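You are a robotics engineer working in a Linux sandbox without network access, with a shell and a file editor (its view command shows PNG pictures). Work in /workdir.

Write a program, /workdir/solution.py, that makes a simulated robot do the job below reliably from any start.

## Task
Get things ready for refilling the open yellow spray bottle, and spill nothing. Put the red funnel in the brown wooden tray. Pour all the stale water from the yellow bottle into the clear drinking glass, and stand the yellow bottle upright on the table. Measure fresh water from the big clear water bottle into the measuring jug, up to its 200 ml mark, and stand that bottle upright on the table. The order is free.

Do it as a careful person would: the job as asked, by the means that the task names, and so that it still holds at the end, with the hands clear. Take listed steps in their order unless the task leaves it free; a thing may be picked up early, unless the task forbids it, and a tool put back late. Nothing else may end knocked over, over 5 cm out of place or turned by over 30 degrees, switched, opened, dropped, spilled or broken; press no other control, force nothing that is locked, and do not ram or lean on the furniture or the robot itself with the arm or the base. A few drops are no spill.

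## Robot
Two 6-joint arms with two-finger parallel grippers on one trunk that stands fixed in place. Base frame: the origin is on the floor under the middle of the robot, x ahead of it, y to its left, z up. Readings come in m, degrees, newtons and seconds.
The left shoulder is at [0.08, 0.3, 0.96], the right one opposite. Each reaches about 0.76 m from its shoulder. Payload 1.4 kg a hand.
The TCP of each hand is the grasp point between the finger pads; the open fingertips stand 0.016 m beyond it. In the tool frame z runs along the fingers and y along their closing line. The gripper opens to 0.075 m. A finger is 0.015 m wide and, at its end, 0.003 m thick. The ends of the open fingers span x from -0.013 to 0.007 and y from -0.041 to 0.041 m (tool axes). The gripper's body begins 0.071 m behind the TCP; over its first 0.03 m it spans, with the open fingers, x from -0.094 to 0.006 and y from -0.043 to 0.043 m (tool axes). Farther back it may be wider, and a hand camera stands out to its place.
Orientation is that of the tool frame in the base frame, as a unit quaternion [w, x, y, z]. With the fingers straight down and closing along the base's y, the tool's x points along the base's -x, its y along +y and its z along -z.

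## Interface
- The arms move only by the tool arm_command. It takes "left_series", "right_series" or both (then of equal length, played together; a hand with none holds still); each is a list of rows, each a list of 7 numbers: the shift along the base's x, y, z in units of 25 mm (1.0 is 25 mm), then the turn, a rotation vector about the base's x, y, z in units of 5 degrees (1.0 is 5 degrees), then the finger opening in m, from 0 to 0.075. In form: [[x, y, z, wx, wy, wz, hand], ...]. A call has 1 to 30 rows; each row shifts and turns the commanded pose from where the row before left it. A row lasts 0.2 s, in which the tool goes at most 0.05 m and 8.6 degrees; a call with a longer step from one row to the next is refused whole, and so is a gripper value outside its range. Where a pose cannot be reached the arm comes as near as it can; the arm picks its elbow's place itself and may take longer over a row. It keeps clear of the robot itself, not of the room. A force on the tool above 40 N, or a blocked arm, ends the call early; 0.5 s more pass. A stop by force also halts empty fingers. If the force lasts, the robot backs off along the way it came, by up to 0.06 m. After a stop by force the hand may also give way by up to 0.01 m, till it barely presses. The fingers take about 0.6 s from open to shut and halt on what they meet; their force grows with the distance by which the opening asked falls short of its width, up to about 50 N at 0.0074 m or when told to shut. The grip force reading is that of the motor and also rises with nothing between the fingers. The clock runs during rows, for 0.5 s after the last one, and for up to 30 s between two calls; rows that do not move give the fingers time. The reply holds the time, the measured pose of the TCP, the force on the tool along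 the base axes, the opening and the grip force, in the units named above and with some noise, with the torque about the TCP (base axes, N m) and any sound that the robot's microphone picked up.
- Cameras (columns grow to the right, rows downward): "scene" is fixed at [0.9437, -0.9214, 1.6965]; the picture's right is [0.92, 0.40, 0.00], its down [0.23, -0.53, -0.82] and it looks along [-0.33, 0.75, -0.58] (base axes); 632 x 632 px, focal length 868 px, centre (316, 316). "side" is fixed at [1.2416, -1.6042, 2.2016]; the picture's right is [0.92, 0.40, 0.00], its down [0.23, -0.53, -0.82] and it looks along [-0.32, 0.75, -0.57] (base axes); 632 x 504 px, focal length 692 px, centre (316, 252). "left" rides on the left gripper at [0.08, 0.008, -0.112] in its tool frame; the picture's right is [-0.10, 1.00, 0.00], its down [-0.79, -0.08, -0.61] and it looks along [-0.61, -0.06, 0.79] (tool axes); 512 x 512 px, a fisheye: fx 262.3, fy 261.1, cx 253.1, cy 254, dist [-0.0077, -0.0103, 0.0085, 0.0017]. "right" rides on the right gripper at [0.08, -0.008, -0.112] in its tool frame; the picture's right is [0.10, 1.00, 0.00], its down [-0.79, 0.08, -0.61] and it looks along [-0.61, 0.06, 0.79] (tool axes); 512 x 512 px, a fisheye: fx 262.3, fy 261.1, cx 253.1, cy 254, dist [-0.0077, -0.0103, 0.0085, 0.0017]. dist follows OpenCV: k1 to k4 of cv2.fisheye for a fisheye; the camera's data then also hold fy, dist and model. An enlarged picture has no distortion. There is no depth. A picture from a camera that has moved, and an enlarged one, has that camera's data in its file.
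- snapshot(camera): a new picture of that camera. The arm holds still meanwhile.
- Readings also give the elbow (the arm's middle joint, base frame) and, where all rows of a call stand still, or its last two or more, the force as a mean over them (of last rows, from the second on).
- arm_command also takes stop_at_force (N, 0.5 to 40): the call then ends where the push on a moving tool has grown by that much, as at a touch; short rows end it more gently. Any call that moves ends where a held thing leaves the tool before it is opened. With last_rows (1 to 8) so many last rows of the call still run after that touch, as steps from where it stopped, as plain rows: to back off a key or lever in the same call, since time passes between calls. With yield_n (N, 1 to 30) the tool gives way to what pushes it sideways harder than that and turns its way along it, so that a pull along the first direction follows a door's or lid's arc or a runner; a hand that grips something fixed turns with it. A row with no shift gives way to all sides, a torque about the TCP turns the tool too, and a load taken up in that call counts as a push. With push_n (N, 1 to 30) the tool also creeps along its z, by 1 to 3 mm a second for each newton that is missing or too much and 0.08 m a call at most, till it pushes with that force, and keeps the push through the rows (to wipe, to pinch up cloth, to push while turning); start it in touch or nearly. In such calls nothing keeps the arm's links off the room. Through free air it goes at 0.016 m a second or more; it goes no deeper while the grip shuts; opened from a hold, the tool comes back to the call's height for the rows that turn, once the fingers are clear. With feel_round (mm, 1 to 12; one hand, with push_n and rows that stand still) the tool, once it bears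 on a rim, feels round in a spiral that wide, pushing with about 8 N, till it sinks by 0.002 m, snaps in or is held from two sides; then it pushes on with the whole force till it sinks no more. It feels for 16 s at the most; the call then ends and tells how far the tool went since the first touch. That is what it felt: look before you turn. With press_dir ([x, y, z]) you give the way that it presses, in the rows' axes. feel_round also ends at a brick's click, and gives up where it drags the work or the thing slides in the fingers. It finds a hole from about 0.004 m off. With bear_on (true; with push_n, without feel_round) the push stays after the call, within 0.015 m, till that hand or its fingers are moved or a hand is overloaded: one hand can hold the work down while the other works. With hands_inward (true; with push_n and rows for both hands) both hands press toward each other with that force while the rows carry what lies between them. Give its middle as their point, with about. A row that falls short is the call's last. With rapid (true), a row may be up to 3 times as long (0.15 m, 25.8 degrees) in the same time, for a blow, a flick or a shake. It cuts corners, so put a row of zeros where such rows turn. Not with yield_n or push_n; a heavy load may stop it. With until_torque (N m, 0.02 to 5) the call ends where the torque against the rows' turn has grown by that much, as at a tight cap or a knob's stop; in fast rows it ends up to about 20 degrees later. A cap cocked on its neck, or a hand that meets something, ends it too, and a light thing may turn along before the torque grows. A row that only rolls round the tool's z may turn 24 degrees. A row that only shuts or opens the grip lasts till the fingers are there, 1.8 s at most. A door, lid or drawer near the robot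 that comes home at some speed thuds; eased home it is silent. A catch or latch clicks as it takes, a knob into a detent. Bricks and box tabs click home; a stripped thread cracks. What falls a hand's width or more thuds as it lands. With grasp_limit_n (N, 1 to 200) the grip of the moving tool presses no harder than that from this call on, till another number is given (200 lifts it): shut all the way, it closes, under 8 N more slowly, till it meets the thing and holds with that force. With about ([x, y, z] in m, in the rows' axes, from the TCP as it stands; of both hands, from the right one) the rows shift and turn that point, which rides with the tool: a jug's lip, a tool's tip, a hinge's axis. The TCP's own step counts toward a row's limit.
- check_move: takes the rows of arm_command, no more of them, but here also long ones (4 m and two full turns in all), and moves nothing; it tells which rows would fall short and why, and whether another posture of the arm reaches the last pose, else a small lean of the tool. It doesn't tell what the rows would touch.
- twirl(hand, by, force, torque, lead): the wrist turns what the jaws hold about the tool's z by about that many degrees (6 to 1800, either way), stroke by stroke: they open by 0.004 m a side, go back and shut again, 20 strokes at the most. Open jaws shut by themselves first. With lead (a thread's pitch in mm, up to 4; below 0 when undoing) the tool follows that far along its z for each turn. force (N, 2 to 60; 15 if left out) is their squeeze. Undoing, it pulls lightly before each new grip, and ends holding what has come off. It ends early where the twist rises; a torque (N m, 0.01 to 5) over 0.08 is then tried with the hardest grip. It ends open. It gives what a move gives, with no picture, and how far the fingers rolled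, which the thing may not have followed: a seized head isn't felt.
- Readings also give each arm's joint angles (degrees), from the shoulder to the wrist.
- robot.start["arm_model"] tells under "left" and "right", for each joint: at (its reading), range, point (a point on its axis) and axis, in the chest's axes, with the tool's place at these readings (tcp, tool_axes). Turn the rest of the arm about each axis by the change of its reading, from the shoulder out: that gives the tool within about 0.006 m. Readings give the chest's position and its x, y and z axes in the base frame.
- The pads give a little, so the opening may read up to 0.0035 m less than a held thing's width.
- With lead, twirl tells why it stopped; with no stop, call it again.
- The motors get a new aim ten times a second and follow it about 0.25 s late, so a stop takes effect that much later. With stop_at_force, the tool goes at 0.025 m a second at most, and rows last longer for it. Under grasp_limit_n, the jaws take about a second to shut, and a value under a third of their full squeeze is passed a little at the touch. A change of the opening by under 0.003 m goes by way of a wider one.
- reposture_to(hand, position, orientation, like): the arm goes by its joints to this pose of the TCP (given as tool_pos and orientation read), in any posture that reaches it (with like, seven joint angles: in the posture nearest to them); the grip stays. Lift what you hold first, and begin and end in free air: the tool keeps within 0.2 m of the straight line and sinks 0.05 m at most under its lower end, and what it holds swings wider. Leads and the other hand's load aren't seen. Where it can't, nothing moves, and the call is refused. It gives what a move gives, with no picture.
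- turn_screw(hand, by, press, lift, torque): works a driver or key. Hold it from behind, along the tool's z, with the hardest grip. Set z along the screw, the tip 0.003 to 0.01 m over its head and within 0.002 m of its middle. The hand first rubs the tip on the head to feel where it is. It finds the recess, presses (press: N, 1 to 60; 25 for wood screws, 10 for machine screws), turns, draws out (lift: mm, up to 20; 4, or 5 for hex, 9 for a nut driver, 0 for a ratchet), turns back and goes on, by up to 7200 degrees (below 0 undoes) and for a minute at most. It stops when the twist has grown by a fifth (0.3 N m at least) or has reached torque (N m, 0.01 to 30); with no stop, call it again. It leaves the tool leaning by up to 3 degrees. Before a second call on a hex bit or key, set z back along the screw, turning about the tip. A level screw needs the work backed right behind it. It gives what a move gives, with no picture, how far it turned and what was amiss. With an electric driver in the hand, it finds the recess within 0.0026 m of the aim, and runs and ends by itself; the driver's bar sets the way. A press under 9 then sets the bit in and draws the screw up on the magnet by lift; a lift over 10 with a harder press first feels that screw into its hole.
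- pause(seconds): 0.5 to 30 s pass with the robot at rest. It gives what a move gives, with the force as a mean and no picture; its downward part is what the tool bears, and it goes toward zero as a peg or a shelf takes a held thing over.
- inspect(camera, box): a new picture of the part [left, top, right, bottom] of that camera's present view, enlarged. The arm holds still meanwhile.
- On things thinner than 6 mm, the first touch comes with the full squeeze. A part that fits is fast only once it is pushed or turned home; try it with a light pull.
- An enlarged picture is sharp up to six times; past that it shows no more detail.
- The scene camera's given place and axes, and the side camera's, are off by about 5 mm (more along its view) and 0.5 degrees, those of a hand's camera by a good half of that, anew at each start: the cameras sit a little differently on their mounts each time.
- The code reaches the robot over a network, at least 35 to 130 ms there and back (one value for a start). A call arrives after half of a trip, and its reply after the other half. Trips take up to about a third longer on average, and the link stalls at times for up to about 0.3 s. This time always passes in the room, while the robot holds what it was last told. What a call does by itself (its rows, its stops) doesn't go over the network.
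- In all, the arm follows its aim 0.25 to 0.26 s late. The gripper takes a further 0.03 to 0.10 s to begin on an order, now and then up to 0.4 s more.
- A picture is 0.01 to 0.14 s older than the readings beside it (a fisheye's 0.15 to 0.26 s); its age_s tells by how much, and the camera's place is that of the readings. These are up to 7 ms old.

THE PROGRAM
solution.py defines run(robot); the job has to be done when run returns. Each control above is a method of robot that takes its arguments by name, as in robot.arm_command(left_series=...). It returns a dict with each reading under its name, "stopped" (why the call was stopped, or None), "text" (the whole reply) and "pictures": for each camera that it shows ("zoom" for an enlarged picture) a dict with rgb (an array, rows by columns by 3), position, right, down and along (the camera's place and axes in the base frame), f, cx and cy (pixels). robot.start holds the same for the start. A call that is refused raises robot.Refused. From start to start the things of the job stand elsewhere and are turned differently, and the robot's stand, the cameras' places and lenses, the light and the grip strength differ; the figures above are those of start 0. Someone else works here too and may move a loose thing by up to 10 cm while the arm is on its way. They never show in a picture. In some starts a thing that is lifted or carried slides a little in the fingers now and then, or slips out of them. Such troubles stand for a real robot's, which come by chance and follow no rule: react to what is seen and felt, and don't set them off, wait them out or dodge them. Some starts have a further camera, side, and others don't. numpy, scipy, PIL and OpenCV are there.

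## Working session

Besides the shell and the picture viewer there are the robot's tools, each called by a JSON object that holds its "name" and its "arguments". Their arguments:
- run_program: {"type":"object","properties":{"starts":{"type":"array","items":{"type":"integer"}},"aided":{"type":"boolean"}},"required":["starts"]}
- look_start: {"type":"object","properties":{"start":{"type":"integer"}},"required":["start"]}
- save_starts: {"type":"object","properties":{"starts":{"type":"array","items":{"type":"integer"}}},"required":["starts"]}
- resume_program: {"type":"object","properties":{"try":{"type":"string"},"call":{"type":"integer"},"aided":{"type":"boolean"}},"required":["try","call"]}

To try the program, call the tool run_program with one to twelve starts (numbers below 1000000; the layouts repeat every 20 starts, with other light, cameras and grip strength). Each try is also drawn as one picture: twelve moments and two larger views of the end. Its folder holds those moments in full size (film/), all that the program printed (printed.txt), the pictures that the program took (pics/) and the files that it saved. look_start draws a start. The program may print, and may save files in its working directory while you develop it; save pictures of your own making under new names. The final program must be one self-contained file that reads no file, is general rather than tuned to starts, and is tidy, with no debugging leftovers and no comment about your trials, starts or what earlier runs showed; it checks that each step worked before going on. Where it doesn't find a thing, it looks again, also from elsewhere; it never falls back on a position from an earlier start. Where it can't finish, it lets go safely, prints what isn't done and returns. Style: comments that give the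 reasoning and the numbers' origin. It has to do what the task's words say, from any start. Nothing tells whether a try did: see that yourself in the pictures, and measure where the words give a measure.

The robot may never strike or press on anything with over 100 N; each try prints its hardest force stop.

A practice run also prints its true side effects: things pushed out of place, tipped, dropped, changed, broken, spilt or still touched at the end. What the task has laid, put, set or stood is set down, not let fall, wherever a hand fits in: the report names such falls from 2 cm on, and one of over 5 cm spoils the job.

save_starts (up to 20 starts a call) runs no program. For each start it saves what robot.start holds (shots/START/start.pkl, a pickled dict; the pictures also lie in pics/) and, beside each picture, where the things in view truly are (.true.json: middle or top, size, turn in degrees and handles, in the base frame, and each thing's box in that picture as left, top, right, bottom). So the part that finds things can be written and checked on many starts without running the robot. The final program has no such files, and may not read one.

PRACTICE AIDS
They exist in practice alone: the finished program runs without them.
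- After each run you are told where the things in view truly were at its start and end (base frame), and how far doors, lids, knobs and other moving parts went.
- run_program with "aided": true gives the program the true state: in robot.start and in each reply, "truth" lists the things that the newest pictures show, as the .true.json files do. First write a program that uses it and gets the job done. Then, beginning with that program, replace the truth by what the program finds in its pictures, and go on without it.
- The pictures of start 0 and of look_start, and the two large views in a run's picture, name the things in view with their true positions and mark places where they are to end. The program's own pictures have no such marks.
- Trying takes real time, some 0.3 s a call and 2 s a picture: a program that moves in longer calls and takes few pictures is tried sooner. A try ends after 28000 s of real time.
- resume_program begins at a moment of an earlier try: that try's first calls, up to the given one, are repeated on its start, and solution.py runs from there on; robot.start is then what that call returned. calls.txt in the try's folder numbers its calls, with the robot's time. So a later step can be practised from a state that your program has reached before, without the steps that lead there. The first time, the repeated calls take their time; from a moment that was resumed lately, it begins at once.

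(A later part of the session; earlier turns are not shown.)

```bash
cd /workdir; cat src/p4_vision.py src/p5_arm.py
```

```text
# ---------------------------------------------------------------------------
# Seeing: the known outlines are laid over the pictures and drawn onto their edges.
# ---------------------------------------------------------------------------

# Pictures are used as log brightness, yellowness and redness. The last two ignore shadows,
# and on the pine table a clear thing shows as a patch of little yellowness.
CHANNEL_WEIGHT = np.float32([1, 2, 1.5])
TINTS = {"funnel": (0, 0, 2.5), "yellow bottle": (0, 2.5, -2.5), "glass": (0, -5, 0), "jug": (0, -5, 0),
         "big bottle": (0, -5, 0), "tray": (0, 0, 5), "beam": (-2, 0, 0), "fingers": (-2, 0, 0)}


def camera_pose(picture):
    u, _, vt = np.linalg.svd(np.array([picture["right"], picture["down"], picture["along"]]).T)
    return Pose(picture["position"], u @ vt)


class View:
    """A picture, the pose of its camera, and by name the spheres of what may hide things in it."""

    def __init__(self, name, picture, camera, screens):
        self.name, self.lens, self.camera, self.screens = name, picture, camera, screens
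        self.fisheye = picture.get("model") == "fisheye"
        log = np.log(cv2.GaussianBlur(picture["rgb"].astype(np.float32), (0, 0), 0.8) + 12)
        red, green, blue = log[..., 0], log[..., 1], log[..., 2]
        self.channels = np.dstack([log.mean(2), (red + green) / 2 - blue, red - green])
        self.maps = {}

    def project(self, points):
        d, lens = (points - self.camera.p) @ self.camera.R, self.lens
        if self.fisheye:
            r = np.hypot(d[..., :1], d[..., 1:2]) + 1e-12
            angle = np.arctan2(r, d[..., 2:])
            scale = angle * np.polyval([*lens["dist"][::-1], 1], angle**2) / r
        else:
            scale = 1 / np.maximum(d[..., 2:], 1e-3)
        return d[..., :2] * scale * (lens["f"], lens.get("fy", lens["f"])) + (lens["cx"], lens["cy"])

    def sample(self, points):
        u = self.project(points).astype(np.float32)
        return cv2.remap(self.channels, u[..., 0], u[..., 1], cv2.INTER_LINEAR, borderMode=cv2.BORDER_REPLICATE)

    def frames(self, points):
        """Which points lie in the picture (a fisheye's round picture ends 62 degrees off its axis)."""
        u, size = self.project(points), self.channels.shape[1::-1]
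        return ((u > 3) & (u < np.subtract(size, 4))).all(-1) & (unit(points - self.camera.p) @ self.camera.R[:, 2] > 0.47)

    def sees(self, points, thing=None):
        """Which points, of this thing if any, are in the picture and not hidden."""
        screens = [spheres for name, spheres in self.screens.items() if thing is None or name != thing.name]
        return self.frames(points) & in_sight(self.camera.p, points, *joined(screens))

    def pixel(self, points):
        """The size of a pixel at these points."""
        sight = points - self.camera.p
        slant = 1 if self.fisheye else np.abs(unit(sight) @ self.camera.R[:, 2]) ** 1.5
        return norm(sight, axis=-1) / self.lens["f"] * slant

    def edges(self, thing, reach):
        """For each visible point of the outline, the offsets and strengths of the edges near it."""
        points, normals, kinds = thing.contour(self.camera.p)
        seen = self.sees(points, thing)
        if seen.sum() < 6:
            return None
        points, normals, kinds = points[seen], normals[seen], kinds[seen]
        pixel = np.maximum(self.pixel(points), 0.0004)
        n = int(min(reach / np.median(pixel), 40)) + 4
        offsets = np.arange(-n, n + 1) * pixel[:, None]
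        strip = self.sample(points[:, None] + offsets[..., None] * normals[:, None])
        step, ridge = np.zeros_like(strip), np.zeros(strip.shape[:2])
        step[:, 1:-1] = strip[:, :-2] - strip[:, 2:]
        edge = norm(step * CHANNEL_WEIGHT, axis=-1) + 0.4 * np.clip(step @ TINTS[thing.name], -0.3, 0.6)
        w, white = int(np.clip(round(0.002 / np.median(pixel)), 2, 4)), strip @ (1, -0.7, 0)
        before, after = white[:, :-2 * w], white[:, 2 * w:]
        ridge[:, w:-w] = 2 * white[:, w:-w] - np.maximum(before, after) - (before + after) / 2
        answer = np.maximum(np.where(kinds[:, None] == RIDGE, ridge, edge), 0)
        peak = np.zeros(answer.shape, bool)
        peak[:, 1:-1] = (answer[:, 1:-1] > answer[:, :-2]) & (answer[:, 1:-1] >= answer[:, 2:])
        rows, best = np.arange(len(points))[:, None], np.clip(np.argsort(-answer * peak, 1)[:, :6], 1, 2 * n - 1)
        a, b, c = (answer[rows, best + k] for k in (-1, 0, 1))
        offset = (best - n + np.clip((a - c) / (2 * (a - 2 * b + c) - 1e-9), -0.5, 0.5)) * pixel[:, None]
        strength = peak[rows, best] * b**2 / (b**2 + 0.12**2)
        return SimpleNamespace(points=points, normals=normals, pixel=pixel, offset=offset, strength=strength,
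                               share=seen.mean())

    def agreement(self, thing, tolerance=0.001):
        """The share of the visible outline that lies on edges, and the share that is visible."""
        e = self.edges(thing, 3 * tolerance)
        if e is None:
            return 0.0, 0.0
        near = np.exp(-0.5 * (e.offset / np.hypot(e.pixel, tolerance)[:, None]) ** 2)
        return (e.strength * near).max(1).mean(), e.share

    def blurred(self, blur):
        """Maps of the edges in eight directions, and the channels, spread by so many pixels."""
        if blur not in self.maps:
            smooth = cv2.GaussianBlur(self.channels, (0, 0), blur * 0.3) * CHANNEL_WEIGHT * max(1, blur / 2) / 4
            gx, gy = cv2.Sobel(smooth, -1, 1, 0), cv2.Sobel(smooth, -1, 0, 1)
            xx, yy, xy = (gx * gx).sum(2), (gy * gy).sum(2), (gx * gy).sum(2)
            disc = cv2.getStructuringElement(cv2.MORPH_ELLIPSE, (2 * round(blur * 0.7) + 1,) * 2)
            maps = []
            for a in np.arange(8) * np.pi / 4:
                e = np.maximum((xx - yy) * float(np.cos(a)) + 2 * xy * float(np.sin(a)) - 0.3 * (xx + yy), 0)
                maps.append(cv2.GaussianBlur(cv2.dilate(e / (e + 0.1**2), disc), (0, 0), blur / 2))
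            self.maps[blur] = np.array(maps), cv2.GaussianBlur(self.channels, (0, 0), blur / 2)
        return self.maps[blur]

    def evidence(self, name, points, normals, kinds, tolerance):
        """A coarse rating of many outlines at once (first axis), point by point."""
        pixel = np.median(self.pixel(points[len(points) // 2]))
        edges, channels = self.blurred(int(np.clip(round(tolerance / pixel), 1, 12)))
        u = self.project(points)
        out = self.project(points + normals * (0.003 + tolerance)) - u
        along = self.project(points + np.cross(normals, points - self.camera.p) * 0.001) - u
        direction = np.round(np.arctan2(along[..., 1], along[..., 0]) * 8 / np.pi + 4).astype(int) % 8

        def cell(v):
            v = np.clip(v + 0.5, 0, np.subtract(channels.shape[1::-1], 1)).astype(int)
            return v[..., 1], v[..., 0]

        tint, edge = channels @ np.float32(TINTS[name]), edges[(direction, *cell(u))]
        contrast = np.clip(tint[cell(u - out)] - tint[cell(u + out)], -0.5, 1)
        return np.where(kinds == RIDGE, edge, (edge + contrast) / 2)


def fit(pairs, slack, reach, guess=0.0):
    """Move the poses in slack so that the outlines of (view, thing) pairs come onto edges.

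    slack gives each pose's six uncertainties (0 holds it fast), or their covariance; guess is a first step,
    and reach how far off the outlines may be after it. Every point is drawn to all edges near it,
    ever more choosily. Returns the information matrix: how firmly the edges hold the poses.
    """
    poses = list(slack)
    prior = block_diag(*(np.diag(np.square(s)) if np.ndim(s) == 1 else s for s in slack.values()))
    moved, firmness = np.zeros(len(prior)), np.zeros_like(prior)

    def move(step):
        moved[:] += step
        for pose, part in zip(poses, step.reshape(-1, 6)):
            pose.nudge(part)

    move(moved + guess)
    for reach in np.maximum(reach / np.array([1, 2, 4]), 0.002):
        rows, found = [], []
        for view, thing in pairs:
            e = view.edges(thing, 1.5 * reach)
            if e is not None:
                signs = [(pose is thing) - (pose is view.camera) for pose in poses]
                rows.append(np.hstack([sign * np.c_[e.normals, np.cross(e.points - pose.p, e.normals)]
                                       for sign, pose in zip(signs, poses)]))
                found.append(e)
        if not rows:
            break
        J, step = np.vstack(rows), np.zeros(len(prior))
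        pixel, offset, strength = (np.concatenate([getattr(e, k) for e in found]) for k in ("pixel", "offset", "strength"))
        for spread in np.geomspace(0.6 * reach, max(0.12 * reach, 0.0004), 7):
            tolerance = np.hypot(spread, 0.8 * pixel)
            pull = strength * np.exp(-0.5 * ((offset - (J @ step)[:, None]) / tolerance[:, None]) ** 2)
            total = pull.sum(1) + 1e-9
            weight = total / (total + 0.2) / (2 * tolerance) ** 2
            firmness = J.T @ (J * weight[:, None])
            step = np.linalg.solve(prior @ firmness + np.eye(len(prior)),
                                   prior @ J.T @ (weight * (pull * offset).sum(1) / total) - moved)
        move(step)
    return firmness


def aims(view, things, slack):
    """The likeliest errors of the camera's pose, out of many that are drawn from the covariance slack."""
    eye, spread = view.camera.p, np.sqrt(np.trace(slack[3:, 3:]) / 3)
    draws = np.random.default_rng(0).normal(size=(int(np.clip(80000 * spread, 300, 4000)), 6)) * 1.4
    errors = draws @ np.linalg.cholesky(slack + 1e-12 * np.eye(6)).T
    turns, score, weight = turn(errors[:, 3:]), np.zeros(len(errors)), 1e-9
    for thing in things:
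        points, normals, kinds = thing.contour(eye, 0.012)
        k = view.sees(points, thing)
        if k.sum() > 5:
            shifted = eye + (points[k] - eye - errors[:, None, :3]) @ turns
            tolerance = 0.25 * spread * norm(points[k].mean(0) - eye)
            evidence = view.evidence(thing.name, shifted, normals[k] @ turns, kinds[k], tolerance)
            score += np.where(view.frames(shifted), evidence, 0.15).sum(1) / k.sum() ** 0.5
            weight += k.sum() ** 0.5
    score, found = score / weight - 0.001 * (draws**2).sum(1), []
    for _ in range(3):
        found.append(errors[score.argmax()])
        score[norm(errors[:, 3:] - found[-1][3:], axis=1) < 0.7 * spread] = -1
    return found


def agreement(views, thing, tolerance=0.001):
    """The views' agreement with a pose, weighed by how much each sees; and the most that one sees."""
    rating, share = np.array([view.agreement(thing, tolerance) for view in views]).T
    return (rating @ share + 0.03) / (share.sum() + 0.1), share.max()


def candidates(views, name, centre, half, count):
    """The likeliest poses of a thing that stands within a level rectangle."""
    step, yaws = (0.016, rad(np.arange(0, 180, 7.5))) if name == "tray" else (0.008, [0.0])
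    axes = [np.arange(c - h, c + h, step) for c, h in zip(centre, half)]
    places = np.dstack([*np.meshgrid(*axes, indexing="ij"), np.full([len(a) for a in axes], centre[2])])
    score = np.zeros((len(yaws),) + places.shape[:2], np.float32)
    tiles = itertools.product(*(np.array_split(np.arange(len(a)), int(len(a) / 16) + 1) for a in axes))
    for (i, j), view in itertools.product(list(tiles), views):  # within a tile the outline hardly changes
        tile = places[np.ix_(i, j)].reshape(-1, 1, 3)
        for k, yaw in enumerate(yaws):
            thing = Thing(name, tile.mean((0, 1)), about(2, yaw))
            points, normals, kinds = thing.contour(view.camera.p, 0.016 if name == "tray" else 0.01)
            points = points + tile - thing.p
            seen = view.frames(points)
            if seen.any():
                e = view.evidence(name, points, normals, kinds, 0.6 * step)
                score[k][np.ix_(i, j)] += np.where(seen, e, 0.12).mean(1).reshape(len(i), len(j))
    best, found = score.max(0), []
    for _ in range(count):
        i, j = np.unravel_index(best.argmax(), best.shape)
        found.append(Thing(name, places[i, j], about(2, yaws[score[:, i, j].argmax()])))
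        found[-1].score = best[i, j] / len(views)
        best[norm(places - places[i, j], axis=-1) < 3 * step] = -1
    return found


# ---------------------------------------------------------------------------
# Moving an arm, and learning from its camera where it truly is.
# ---------------------------------------------------------------------------

TIPS = Pose((0, 0, 0))
# The sizes of a chain's errors. The hand is said to be 2 to 6 degrees off, and most of that lies in the wrist.
ERRORS = np.r_[rad([0.3, 0.7, 0.3, 3, 3, 3]), 0.03, 0.03, 0.03, rad([0.8, 1.3, 0.8])]
DRIFT = np.r_[rad([0.4, 0.3, 0.3, 0.25, 0.25, 0.25]), np.zeros(6)]  # of the errors, by play and sag over a metre's way


class Trouble(Exception):
    """A step did not work out; the job may be tried again from where things stand."""


class Moved(Trouble):
    """A thing is no longer where the plan had it."""


class Dropped(Trouble):
    """The held thing has left the fingers."""

    def __init__(self, arm):
        super().__init__(f"the {arm.load.name} has slipped out of the fingers")
        self.arm, self.thing = arm, arm.held


class Arm(Chain):
    def __init__(self, robot, side):
        super().__init__(side)
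        self.robot, self.opening, self.load = robot, OPEN, None
        self.trim = np.zeros(6)  # what the soft joints must be told beyond where they are to go
        self.posture, self.width, self.time = self.readings(robot.start)
        self.told = self.posture  # the posture last commanded
        seen = self.tool.inv() @ camera_pose(robot.start["pictures"][side])
        self.mount = Pose((0.08, 0.008 * SIGN[side], -0.112), seen.R)
        # The covariance of the errors; however the hand is turned, its tips start within millimetres of the reading.
        self.doubt = np.diag(ERRORS**2)
        self.narrow(self.slopes(self.posture, TIPS), np.diag([1, 1, 1, 0, 0, 0]) / 0.003**2)
        self.first_doubt = self.doubt

    def readings(self, reply):
        """Posture, finger gap and time; the seven angles hold one idle joint and are mirrored on the left."""
        a, mirror = rad(reply[self.side + "_joint angles"]), -SIGN[self.side]
        posture = np.array([mirror * a[0], a[1], a[3], a[4], mirror * (a[5] - np.pi / 2), mirror * a[6]])
        return posture, reply[self.side + "_gripper_width"], reply["time"]

    def note(self, reply):
        before = self.posture
        self.posture, self.width, self.time = self.readings(reply)
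        self.doubt = self.doubt + np.diag(DRIFT**2) * (travel(before, self.posture) + 0.02)

    def slack(self, part, posture, doubt):
        """The covariance of the pose of a part that rides on the tool."""
        slopes = self.slopes(posture, part)
        return slopes @ doubt @ slopes.T

    def blur(self, posture):
        """How far off the fingertips may be in a posture."""
        return np.sqrt(np.trace(self.slack(TIPS, posture, self.doubt)[:3, :3]))

    def narrow(self, slopes, firmness):
        """The Kalman filter's update of the doubt."""
        shared = self.doubt @ slopes.T
        self.doubt = self.doubt - shared @ np.linalg.solve(firmness @ slopes @ shared + np.eye(6), firmness @ shared.T)

    def learn(self, camera, firmness):
        """Take on the likeliest errors that put the hand's camera where it was found to be."""
        before = self.errors
        for _ in range(3):
            slopes = self.slopes(self.posture, self.mount)
            miss = (self.tool @ self.mount).step_to(camera) + slopes @ (self.errors - before)
            slack = slopes @ self.doubt @ slopes.T + 1e-9 * np.eye(6)
            self.errors = before + self.doubt @ slopes.T @ np.linalg.solve(slack, miss)
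        self.narrow(slopes, firmness / 3)  # neighbouring points of an outline err alike

    @property
    def tool(self):
        return self.forward(self.posture)

    @property
    def held(self):
        return self.load.at(self.tool @ self.load)

    def balls(self):
        return body(self, self.posture, self.width, self.load)

    def play(self, postures):
        """Command these postures, one for each row."""
        poses = Chain(self.side).forward(np.vstack([self.told, postures]))
        turns = deg(rotvec(poses.R[1:] @ inverse(poses.R[:-1])))
        rows = np.c_[np.diff(poses.p, axis=0) / 0.025, turns / 5, np.full(len(turns), self.opening)]
        reply = self.robot.arm_command(**{self.side + "_series": rows.tolist()})
        self.note(reply)
        self.told = postures[-1]
        if reply["stopped"]:
            self.note(self.robot.pause(seconds=1))
            self.told, self.trim = self.posture, np.zeros(6)
        if self.load is not None and self.width < GRIPS[self.load.name].width / 3:
            dropped, self.load = Dropped(self), None
            raise dropped
        if reply["stopped"]:
            raise Trouble(f"the {self.side} arm was stopped: {reply['stopped']}")

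    def glide(self, goal, pace=1.0, rest=0):
        """Go to a posture in a straight line of the joints, easing in and out so that water stays calm."""
        start = self.told
        end = np.clip(goal + self.trim, LOW + 0.005, HIGH - 0.005)
        poses = self.forward(np.linspace(start, end, 21))
        shift = norm(np.diff(poses.p, axis=0), axis=1).max() * 20
        swing = max(norm(rotvec(poses.R[1:] @ inverse(poses.R[:-1])), axis=1).max() * 20, np.abs(end - start).max())
        rows = np.pi / 2 * max(shift / 0.045, swing / rad(8)) / pace  # a row may go 0.05 m and 8.6 degrees
        calls = int(rows / 26) + 1
        ease = (1 - np.cos(np.linspace(0, np.pi, int(rows / calls) + 2)[1:])) / 2
        for k in range(calls):
            shares = (k + np.append(ease, np.ones(rest * (k == calls - 1)))) / calls
            self.play(start + (end - start) * shares[:, None])

    def step(self, goal, pace=0.5):
        """Go to a posture near by, and learn from what is left over for the next step."""
        self.glide(goal, pace, rest=1)
        self.trim = np.clip(self.trim + 0.7 * (goal - self.posture), -rad(4), rad(4))

    def settle(self, goal, within=0.0015):
        for _ in range(4):
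            self.step(goal)
            left = self.forward(goal).inv() @ self.tool
            if norm(left.p) < within and norm(rotvec(left.R)) < within * 10:
                return

    def reach(self, tool):
        """The posture for a tool pose."""
        q = self.solve(tool)
        if leeway(q).min() < -rad(1):
            raise Trouble(f"a pose is out of the {self.side} arm's reach")
        return q

    def slide(self, goal, stride=0.02):
        """Take the tool to a pose along a straight line, in strides that correct one another."""
        start = self.tool
        for share in np.linspace(0, 1, int(norm(goal.p - start.p) / stride) + 2)[1:]:
            R = turn(rotvec(goal.R @ start.R.T) * share) @ start.R
            self.step(self.reach(Pose(start.p + (goal.p - start.p) * share, R)))

    def lower(self, goal):
        """Go down toward a pose, and a little beyond it, till the load stands and the hand sinks no more."""
        lags = []
        for height in np.arange(self.tool.p[2] - goal.p[2] - 0.004, -0.024, -0.004):
            self.glide(self.reach(goal.shifted(UP * height)), rest=1)
            lags.append(self.tool.p[2] - goal.p[2] - height)
            if lags[-1] > lags[0] + 0.005 and lags[-1] > lags[-2] + 0.0025:
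                return

    def grip(self, opening):
        self.opening = opening
        self.play(np.tile(self.told, (5, 1)))
        self.doubt = self.doubt + np.diag(DRIFT**2) * 0.3  # a load that comes or goes bends the arm
```

```bash
cd /workdir; cat src/p6_eyes.py src/p7_gauge.py
```

```text
# ---------------------------------------------------------------------------
# Finding the things, and keeping track of them and of the hands.
# ---------------------------------------------------------------------------

BEAM = Thing("beam", (0, 0, 0))
LOOSE = ("funnel", "yellow bottle", "big bottle", "jug", "glass", "tray")
WORKSPACE = (0.55, 0.03, TABLE), (0.37, 0.55)  # middle and half size of what the arms can reach
COLOURED = ("funnel", "yellow bottle")
CAMERA_SLACK = [0.004] * 3 + [0.005] * 3  # of the room's cameras, from the task's figures
# Beliefs: an outline laid at random meets edges along a fifth to two fifths of its length.
SURE, LIKELY, ABSENT = 0.6, 0.48, 0.36


def standing_slack(thing, shift):
    """A thing on the table may shift and, where that shows, turn."""
    return [shift, shift, 0, 0, 0, 10 * shift * (thing.name in ("tray", "jug"))]


def coloured(views, thing):
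    """How much of the funnel's inside looks red, or of the yellow bottle's yellow; None for other things."""
    if thing.name not in COLOURED:
        return None
    heights = np.linspace(0.005, 0.03, 6) if thing.name == "funnel" else np.linspace(0.03, 0.12, 8)
    points = thing.carry((UP * heights[:, None] + heading(rad([0, 90, 180, 270]))[:, None] * 0.012).reshape(-1, 3))
    total = count = 0
    for view in views:
        _, yellowness, redness = view.sample(points[None])[0].T
        good = (redness - 0.4) / 0.3 if thing.name == "funnel" else (yellowness - 3 * redness - 0.3) / 0.35
        seen = view.sees(points, thing)
        total, count = total + np.clip(good, 0, 1) @ seen, count + seen.sum()
    return total / (count + 2)


def belief(views, thing):
    """How sure it is that the thing is in this pose (0 to 1), and how much of it the best view shows."""
    rating, share = agreement(views, thing)
    colour = coloured(views, thing)
    return (rating if colour is None else (rating + colour) / 2), share


def confirmed(views, thing):
    """Whether any view shows the thing plainly in this pose."""
    return any(sure > SURE and share > 0.35 for sure, share in (belief([view], thing) for view in views))


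def turn_jug(views, jug):
    """Turn the jug to where its spout and handle fit best."""
    options = [Thing("jug", jug.p, about(2, yaw)) for yaw in rad(np.arange(0, 360, 10))]
    return max(options, key=lambda option: agreement(views, option, 0.0015)[0])


class Eyes:
    def __init__(self, robot, arms, room):
        self.robot, self.arms, self.room = robot, arms, room
        self.fixed = {name: camera_pose(picture) for name, picture in robot.start["pictures"].items() if name not in SIGN}

    def screens(self, camera):
        """What is opaque: the arms, but for the parts round a hand camera's own eye, and the coloured things."""
        screens = {}
        for side, arm in self.arms.items():
            centres, radii = arm.balls()
            k = np.r_[0:CAMERA.start, FINGERS] if side == camera else np.r_[0:FINGERS.stop]
            screens[side] = centres[k], radii[k]
        for thing in [*self.room.standing(), *(arm.held for arm in self.arms.values() if arm.load is not None)]:
            if thing.name in COLOURED:
                screens[thing.name] = thing.balls()
        return screens

    def look(self, name):
        picture = self.robot.snapshot(camera=name)["pictures"][name]
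        if name in self.fixed:
            return View(name, picture, self.fixed[name], self.screens(name))
        arm = self.arms[name]
        view = View(name, picture, arm.tool @ arm.mount, self.screens(name))
        self.locate_hand(arm, view)
        return view

    def enlarge(self, view, centre, half):
        """A new, enlarged picture of a place that the view shows, from the same camera."""
        square = np.array(list(itertools.product((-half, half), (-half, half), [0]))) @ view.camera.R.T
        corners, size = view.project(centre + square), view.channels.shape[1::-1]
        box = np.r_[np.maximum(corners.min(0), 0), np.minimum(corners.max(0), size)]
        picture = self.robot.inspect(camera=view.name, box=box.round().astype(int).tolist())["pictures"]["zoom"]
        return View(view.name, picture, view.camera, self.screens(view.name))

    def close_ups(self, views, thing):
        """Enlarged pictures of a thing from those of the room's cameras that see it."""
        middle, half = thing.p + thing.R[:, 2] * thing.shape.height / 2, max(0.55 * thing.shape.height, 0.11)
        return [self.enlarge(view, middle, half) for view in views
                if view.name in self.fixed and thing.name != "tray" and view.sees(middle, thing)]

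    def locate_hand(self, arm, view):
        """Correct the arm's model by its camera's picture of the known things.

        If these are not near where the model has them, all that was learnt is put in doubt. The wider
        the search, the more things have to bear out what it finds.
        """
        things, expected = [BEAM, *self.room.standing()], arm.tool @ arm.mount
        for doubt in (arm.doubt, arm.doubt + arm.first_doubt):
            slack, trials = arm.slack(arm.mount, arm.posture, doubt), []
            spread = deg(np.sqrt(np.trace(slack[3:, 3:]) / 3))
            for guess in [0.0, *(aims(view, things, slack) if spread > 0.3 else [])]:
                firmness = fit([(view, thing) for thing in things], {view.camera: slack}, 0.008, guess)
                ratings, shares = np.transpose([view.agreement(thing) for thing in things])
                trials.append(((ratings - ABSENT) @ shares, shares @ (ratings > LIKELY), copy.copy(view.camera), firmness))
                view.camera.put(expected)
            _, borne_out, camera, firmness = max(trials, key=lambda trial: trial[0])
            if borne_out > np.interp(spread, (0.7, 2), (0.25, 1.3)):
                arm.doubt = doubt
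                arm.learn(camera, firmness)
                view.camera.put(camera)
                view.screens = self.screens(view.name)
                return
            if shares.sum() < 1.5:
                return

    def locate_load(self, arm, views):
        """Find how the held thing lies in the fingers; it may have slid down in them."""
        expected, options = arm.load.at(arm.tool @ arm.load), []
        for slid in (0, 0.012, 0.025, 0.04, 0.055):
            held = expected.at(expected.shifted(-UP * slid))
            fit([(view, held) for view in views], {held: [0.005] * 3 + [0.05] * 3}, 0.01)
            options.append((belief(views, held)[0] - 0.05 * (slid > 0), held))
        sure, held = max(options, key=lambda option: option[0])
        if sure > ABSENT:
            arm.load = held.at(arm.tool.inv() @ held)
        return sure

    def search(self, views, name, centre, half):
        """The best pose of a thing within a rectangle, with its belief."""
        best, best_belief = None, 0
        others = [thing for thing in self.room.things.values() if thing.name not in (name, "tray")]
        for thing in candidates(views, name, centre, half, 5):
            if name == "jug":
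                thing = turn_jug(views, thing)
            fit([(view, thing) for view in views], {thing: standing_slack(thing, 0.01)}, 0.008)
            taken = name != "tray" and any(norm((other.p - thing.p)[:2]) < 0.06 for other in others)
            sure, share = belief(views, thing)
            if not taken and share > 0.25 and sure > best_belief:
                best, best_belief = thing, sure
        return best, best_belief

    def enter(self, views, thing):
        """Take a thing that was just found into the room, as exactly as close-ups tell."""
        views = views + self.close_ups(views, thing)
        if thing.name == "jug":
            thing = turn_jug(views, thing)
        fit([(view, thing) for view in views], {thing: standing_slack(thing, 0.005)}, 0.004)
        self.room.things[thing.name] = thing

    def review(self, *cameras):
        """Check that the things stand where they did, through these cameras and as many more as it takes."""
        views = [self.look(name) for name in cameras]
        spare = [name for name in [*self.fixed, *SIGN] if name not in cameras]
        doubtful = self.room.standing()
        while True:
            doubtful = [thing for thing in doubtful if not confirmed(views, thing)]
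            if not doubtful or not spare:
                break
            views.append(self.look(spare.pop(0)))
        news = []
        for thing in doubtful:
            old, share = belief(views, thing)
            found, sure = self.search(views, thing.name, thing.p, (0.13, 0.13))
            if sure > max(LIKELY, old + 0.1) and norm(found.p - thing.p) > 0.006:
                self.enter(views, found)
                news.append(f"the {thing.name} has been moved by {100 * norm(found.p - thing.p):.0f} cm")
            elif old < ABSENT and share > 0.5:
                self.room.missing.add(thing.name)
                news.append(f"the {thing.name} is gone from its place")
        if news:
            raise Moved(" and ".join(news))
        return views

    def survey(self):
        """Calibrate the cameras and find the things; both arms are parked."""
        views = [self.look(name) for name in self.fixed]
        for view in views:
            guess = aims(view, [BEAM], np.diag(np.square(CAMERA_SLACK)))[0]
            fit([(view, BEAM)], {view.camera: CAMERA_SLACK}, 0.005, guess)
        for name in LOOSE:
            found, sure = self.search(views, name, *WORKSPACE)
            if sure > LIKELY:
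                self.room.things[name] = found
        things = list(self.room.things.values())
        pairs = [(view, thing) for view in views for thing in [BEAM, *things]]
        pairs += [(closer, thing) for thing in things for closer in self.close_ups(views, thing)]
        if "jug" in self.room.things:
            jug = self.room.things["jug"]
            jug.put(turn_jug([view for view, thing in pairs if thing is jug], jug))
        fit(pairs, {**{view.camera: CAMERA_SLACK for view in views},
                    **{thing: standing_slack(thing, 0.005) for thing in things}}, 0.004)
        for arm in self.arms.values():
            own = View(arm.side, self.robot.snapshot(camera=arm.side)["pictures"][arm.side], arm.mount, {})
            fit([(own, Thing("fingers", (0, 0, 0)))], {arm.mount: [0.003] * 6}, 0.005)
            views.append(View(arm.side, own.lens, arm.tool @ arm.mount, self.screens(arm.side)))
            self.locate_hand(arm, views[-1])
        for thing in things:  # what the other cameras don't bear out was a mistake
            if belief(views, thing)[0] < LIKELY:
                del self.room.things[thing.name]
        self.room.missing = set(LOOSE) - set(self.room.things)
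        return views

    def seek(self, views):
        """Search the whole table for the things that are missing."""
        for name in sorted(self.room.missing, key=LOOSE.index):
            found, sure = self.search(views, name, *WORKSPACE)
            if sure > LIKELY:
                self.enter(views, found)
                self.room.missing.remove(name)

    def map_table(self, views):
        """Mark the wall, and as clutter the patches that differ in hue from the table in every view."""
        tray = self.room.things["tray"]
        back = tray.R[:, 1] * np.sign(tray.R[0, 1])
        self.room.wall = back, back @ tray.p + 0.19
        cells = np.dstack([*(MAP_CORNER[:, None, None] + (np.indices(MAP_SIZE) + 0.5) * CELL), np.full(MAP_SIZE, TABLE + 0.01)])
        centres, radii = joined([thing.balls() for thing in self.room.things.values() if thing is not tray])
        bare = from_box((cells - tray.p) @ tray.R, (0, 0, 0), (0.16, 0.11, 1)) > 0.06
        odd, shown = bare.copy(), np.zeros(MAP_SIZE, int)
        for view in views:
            seen = bare & view.sees(cells) & in_sight(view.camera.p, cells, centres, radii + 0.02)
            near = seen & (norm(cells - tray.p + 0.25 * back, axis=-1) < 0.3)
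            if near.any():
                hue = view.sample(cells)[..., 1:]
                odd &= ~seen | (norm(hue - np.median(hue[near], 0), axis=-1) > 0.22)
                shown += seen
        odd = cv2.morphologyEx(np.uint8(odd & (shown > 0)), cv2.MORPH_OPEN, np.ones((3, 3)))
        _, patches, stats, _ = cv2.connectedComponentsWithStats(odd)
        clutter = (patches > 0) & (stats[patches, cv2.CC_STAT_AREA] < 400)  # a larger patch is the floor
        self.room.open_table = np.minimum(cv2.distanceTransform(np.uint8(~clutter), cv2.DIST_L2, 5) * CELL, 1)


# ---------------------------------------------------------------------------
# Reading a level: the waterline is a circle on the inner wall, at the same height all round.
# ---------------------------------------------------------------------------

WALL = 0.0024  # thickness of the jug's and the glass's walls, and of the jug's floor
MARK = 0.0294  # height of the jug's 200 ml mark
# The levels that are tried; lower down, the ring of the foot gets in the way.
LEVELS = {"jug": np.arange(0.012, 0.055, 0.0002), "glass": np.arange(0.016, 0.07, 0.0002)}


def millilitres(level):
    return 1e6 * np.pi * (SHAPES["jug"].radius((level + WALL) / 2) - WALL) ** 2 * (level - WALL)


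def waterline(vessel, eye, levels):
    """Points on the inner wall at each level: the side nearer the eye, then the far side."""
    toward = np.arctan2(*(eye - vessel.p)[1::-1])
    spokes, levels = heading(toward + rad(np.r_[-64:65:2, 116:245:2])), np.reshape(levels, (-1, 1, 1))
    return vessel.p + spokes * (vessel.shape.radius(levels) - WALL) + UP * levels, spokes


def outlook(eye, vessel, screens):
    """How well a level can be read from there: the share in sight, less from steep above."""
    dip = np.arcsin(unit(eye - vessel.p)[2])
    return in_sight(eye, waterline(vessel, eye, MARK)[0][0], *screens).mean() * np.interp(dip, rad([45, 72]), (1, 0))


def hindrances(room, vessel, arms):
    """The spheres that may hide the vessel: those of these arms and of the other things."""
    return joined([*arms, *(thing.balls() for thing in room.things.values() if thing.name not in (vessel.name, "tray"))])


def watch_posts(room, watcher, vessel, pouring):
    """Postures from which the idle hand sees the vessel while the other pours, best first."""
    azimuth, dip, away, roll = combinations(AZIMUTHS[::2], rad([28, 36, 44]), (0.3, 0.38, 0.46), rad([-50, 0, 50]))
    R = pointing(azimuth, dip + rad(6)) @ about(2, roll)
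    eyes = vessel.p + UP * MARK - pointing(azimuth, dip)[..., 2] * away[:, None]
    q = np.vstack([watcher.posture, watcher.solve(Pose(eyes - R @ watcher.mount.p, R))])
    room = room.copy()
    room.arms = {OTHER[watcher.side]: joined(pouring)}
    q = q[(room.gap(watcher, q) > 0.045) & (leeway(q) > rad(6)) | (np.arange(len(q)) == 0)]
    screens, value = hindrances(room, vessel, pouring[-2:]), []
    for posture in q:
        camera = watcher.forward(posture) @ watcher.mount
        centres, radii = body(watcher, posture)
        own = centres[np.r_[0:CAMERA.start, FINGERS]], radii[np.r_[0:CAMERA.start, FINGERS]]
        framed = unit(vessel.p - camera.p) @ camera.R[:, 2] > 0.6
        value.append(framed * outlook(camera.p, vessel, joined([screens, own])) - 0.5 * travel(posture, watcher.posture))
    return q[np.argsort(value)[::-1]]


class Gauge:
    """Reads the level in a vessel through the cameras that see it best; none of them may move."""

    def __init__(self, eyes, views, vessel, pouring, empty):
        self.eyes, self.vessel, self.levels = eyes, vessel, LEVELS[vessel.name]
        self.screens = hindrances(eyes.room, vessel, [pouring])
        rated = [(outlook(view.camera.p, vessel, joined([*view.screens.values(), self.screens])), view)
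                 for view in views if view.frames(vessel.p)]
        rated.sort(key=lambda pair: -pair[0])
        self.views = [view for rating, view in rated if rating > 0.2]
        if not self.views:
            raise Trouble(f"no camera sees into the {vessel.name}")
        # Whatever looks like a waterline in the empty vessel is none.
        self.blanks = [np.maximum(self.evidence(view), 0) if empty else 0 for view in self.views]

    def evidence(self, view):
        """For each level, how clearly a new picture shows a waterline there; chance gives about 1.

        Above the line the picture is yellower; it is darker on the near wall and brighter on the far one.
        """
        vessel = self.vessel
        closer = self.eyes.enlarge(view, vessel.p + UP * 0.45 * vessel.shape.height, 0.7 * vessel.shape.height)
        closer.camera = Pose(view.camera.p, view.camera.R)
        fit([(closer, vessel)], {closer.camera: [0.003] * 3 + [0.01] * 3}, 0.004)
        if closer.agreement(vessel)[0] < ABSENT / 2:
            raise Moved(f"the {vessel.name} is gone from under the bottle")
        points, spokes = waterline(vessel, closer.camera.p, self.levels)
        across = facing(points, np.cross(UP, spokes), closer.camera.p, UP) * max(0.0007, 1.5 * closer.pixel(vessel.p))
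        brighter, yellower, redder = np.moveaxis(closer.sample(points + across) - closer.sample(points - across), -1, 0)
        votes = np.tanh((np.repeat([-1, 1], len(spokes) // 2) * brighter + yellower) / 0.05)
        seen = closer.sees(points[len(points) // 2]) & in_sight(closer.camera.p, points[len(points) // 2], *self.screens)
        return (votes * seen * (np.abs(redder) < 0.1)).sum(1) / np.sqrt(seen.sum() + 1)  # the scale is printed in red

    def read(self, cameras=4):
        """The level, or None if no waterline shows."""
        used = [self.evidence(view) - blank for view, blank in zip(self.views[:cameras], self.blanks)]
        total = np.sum(used, 0) / np.sqrt(len(used))
        best = total.argmax()
        weight = np.maximum(total - 0.6 * total[best], 0) * (np.abs(self.levels - self.levels[best]) < 0.003)
        return weight @ self.levels / weight.sum() if total[best] > 2.3 else None
```

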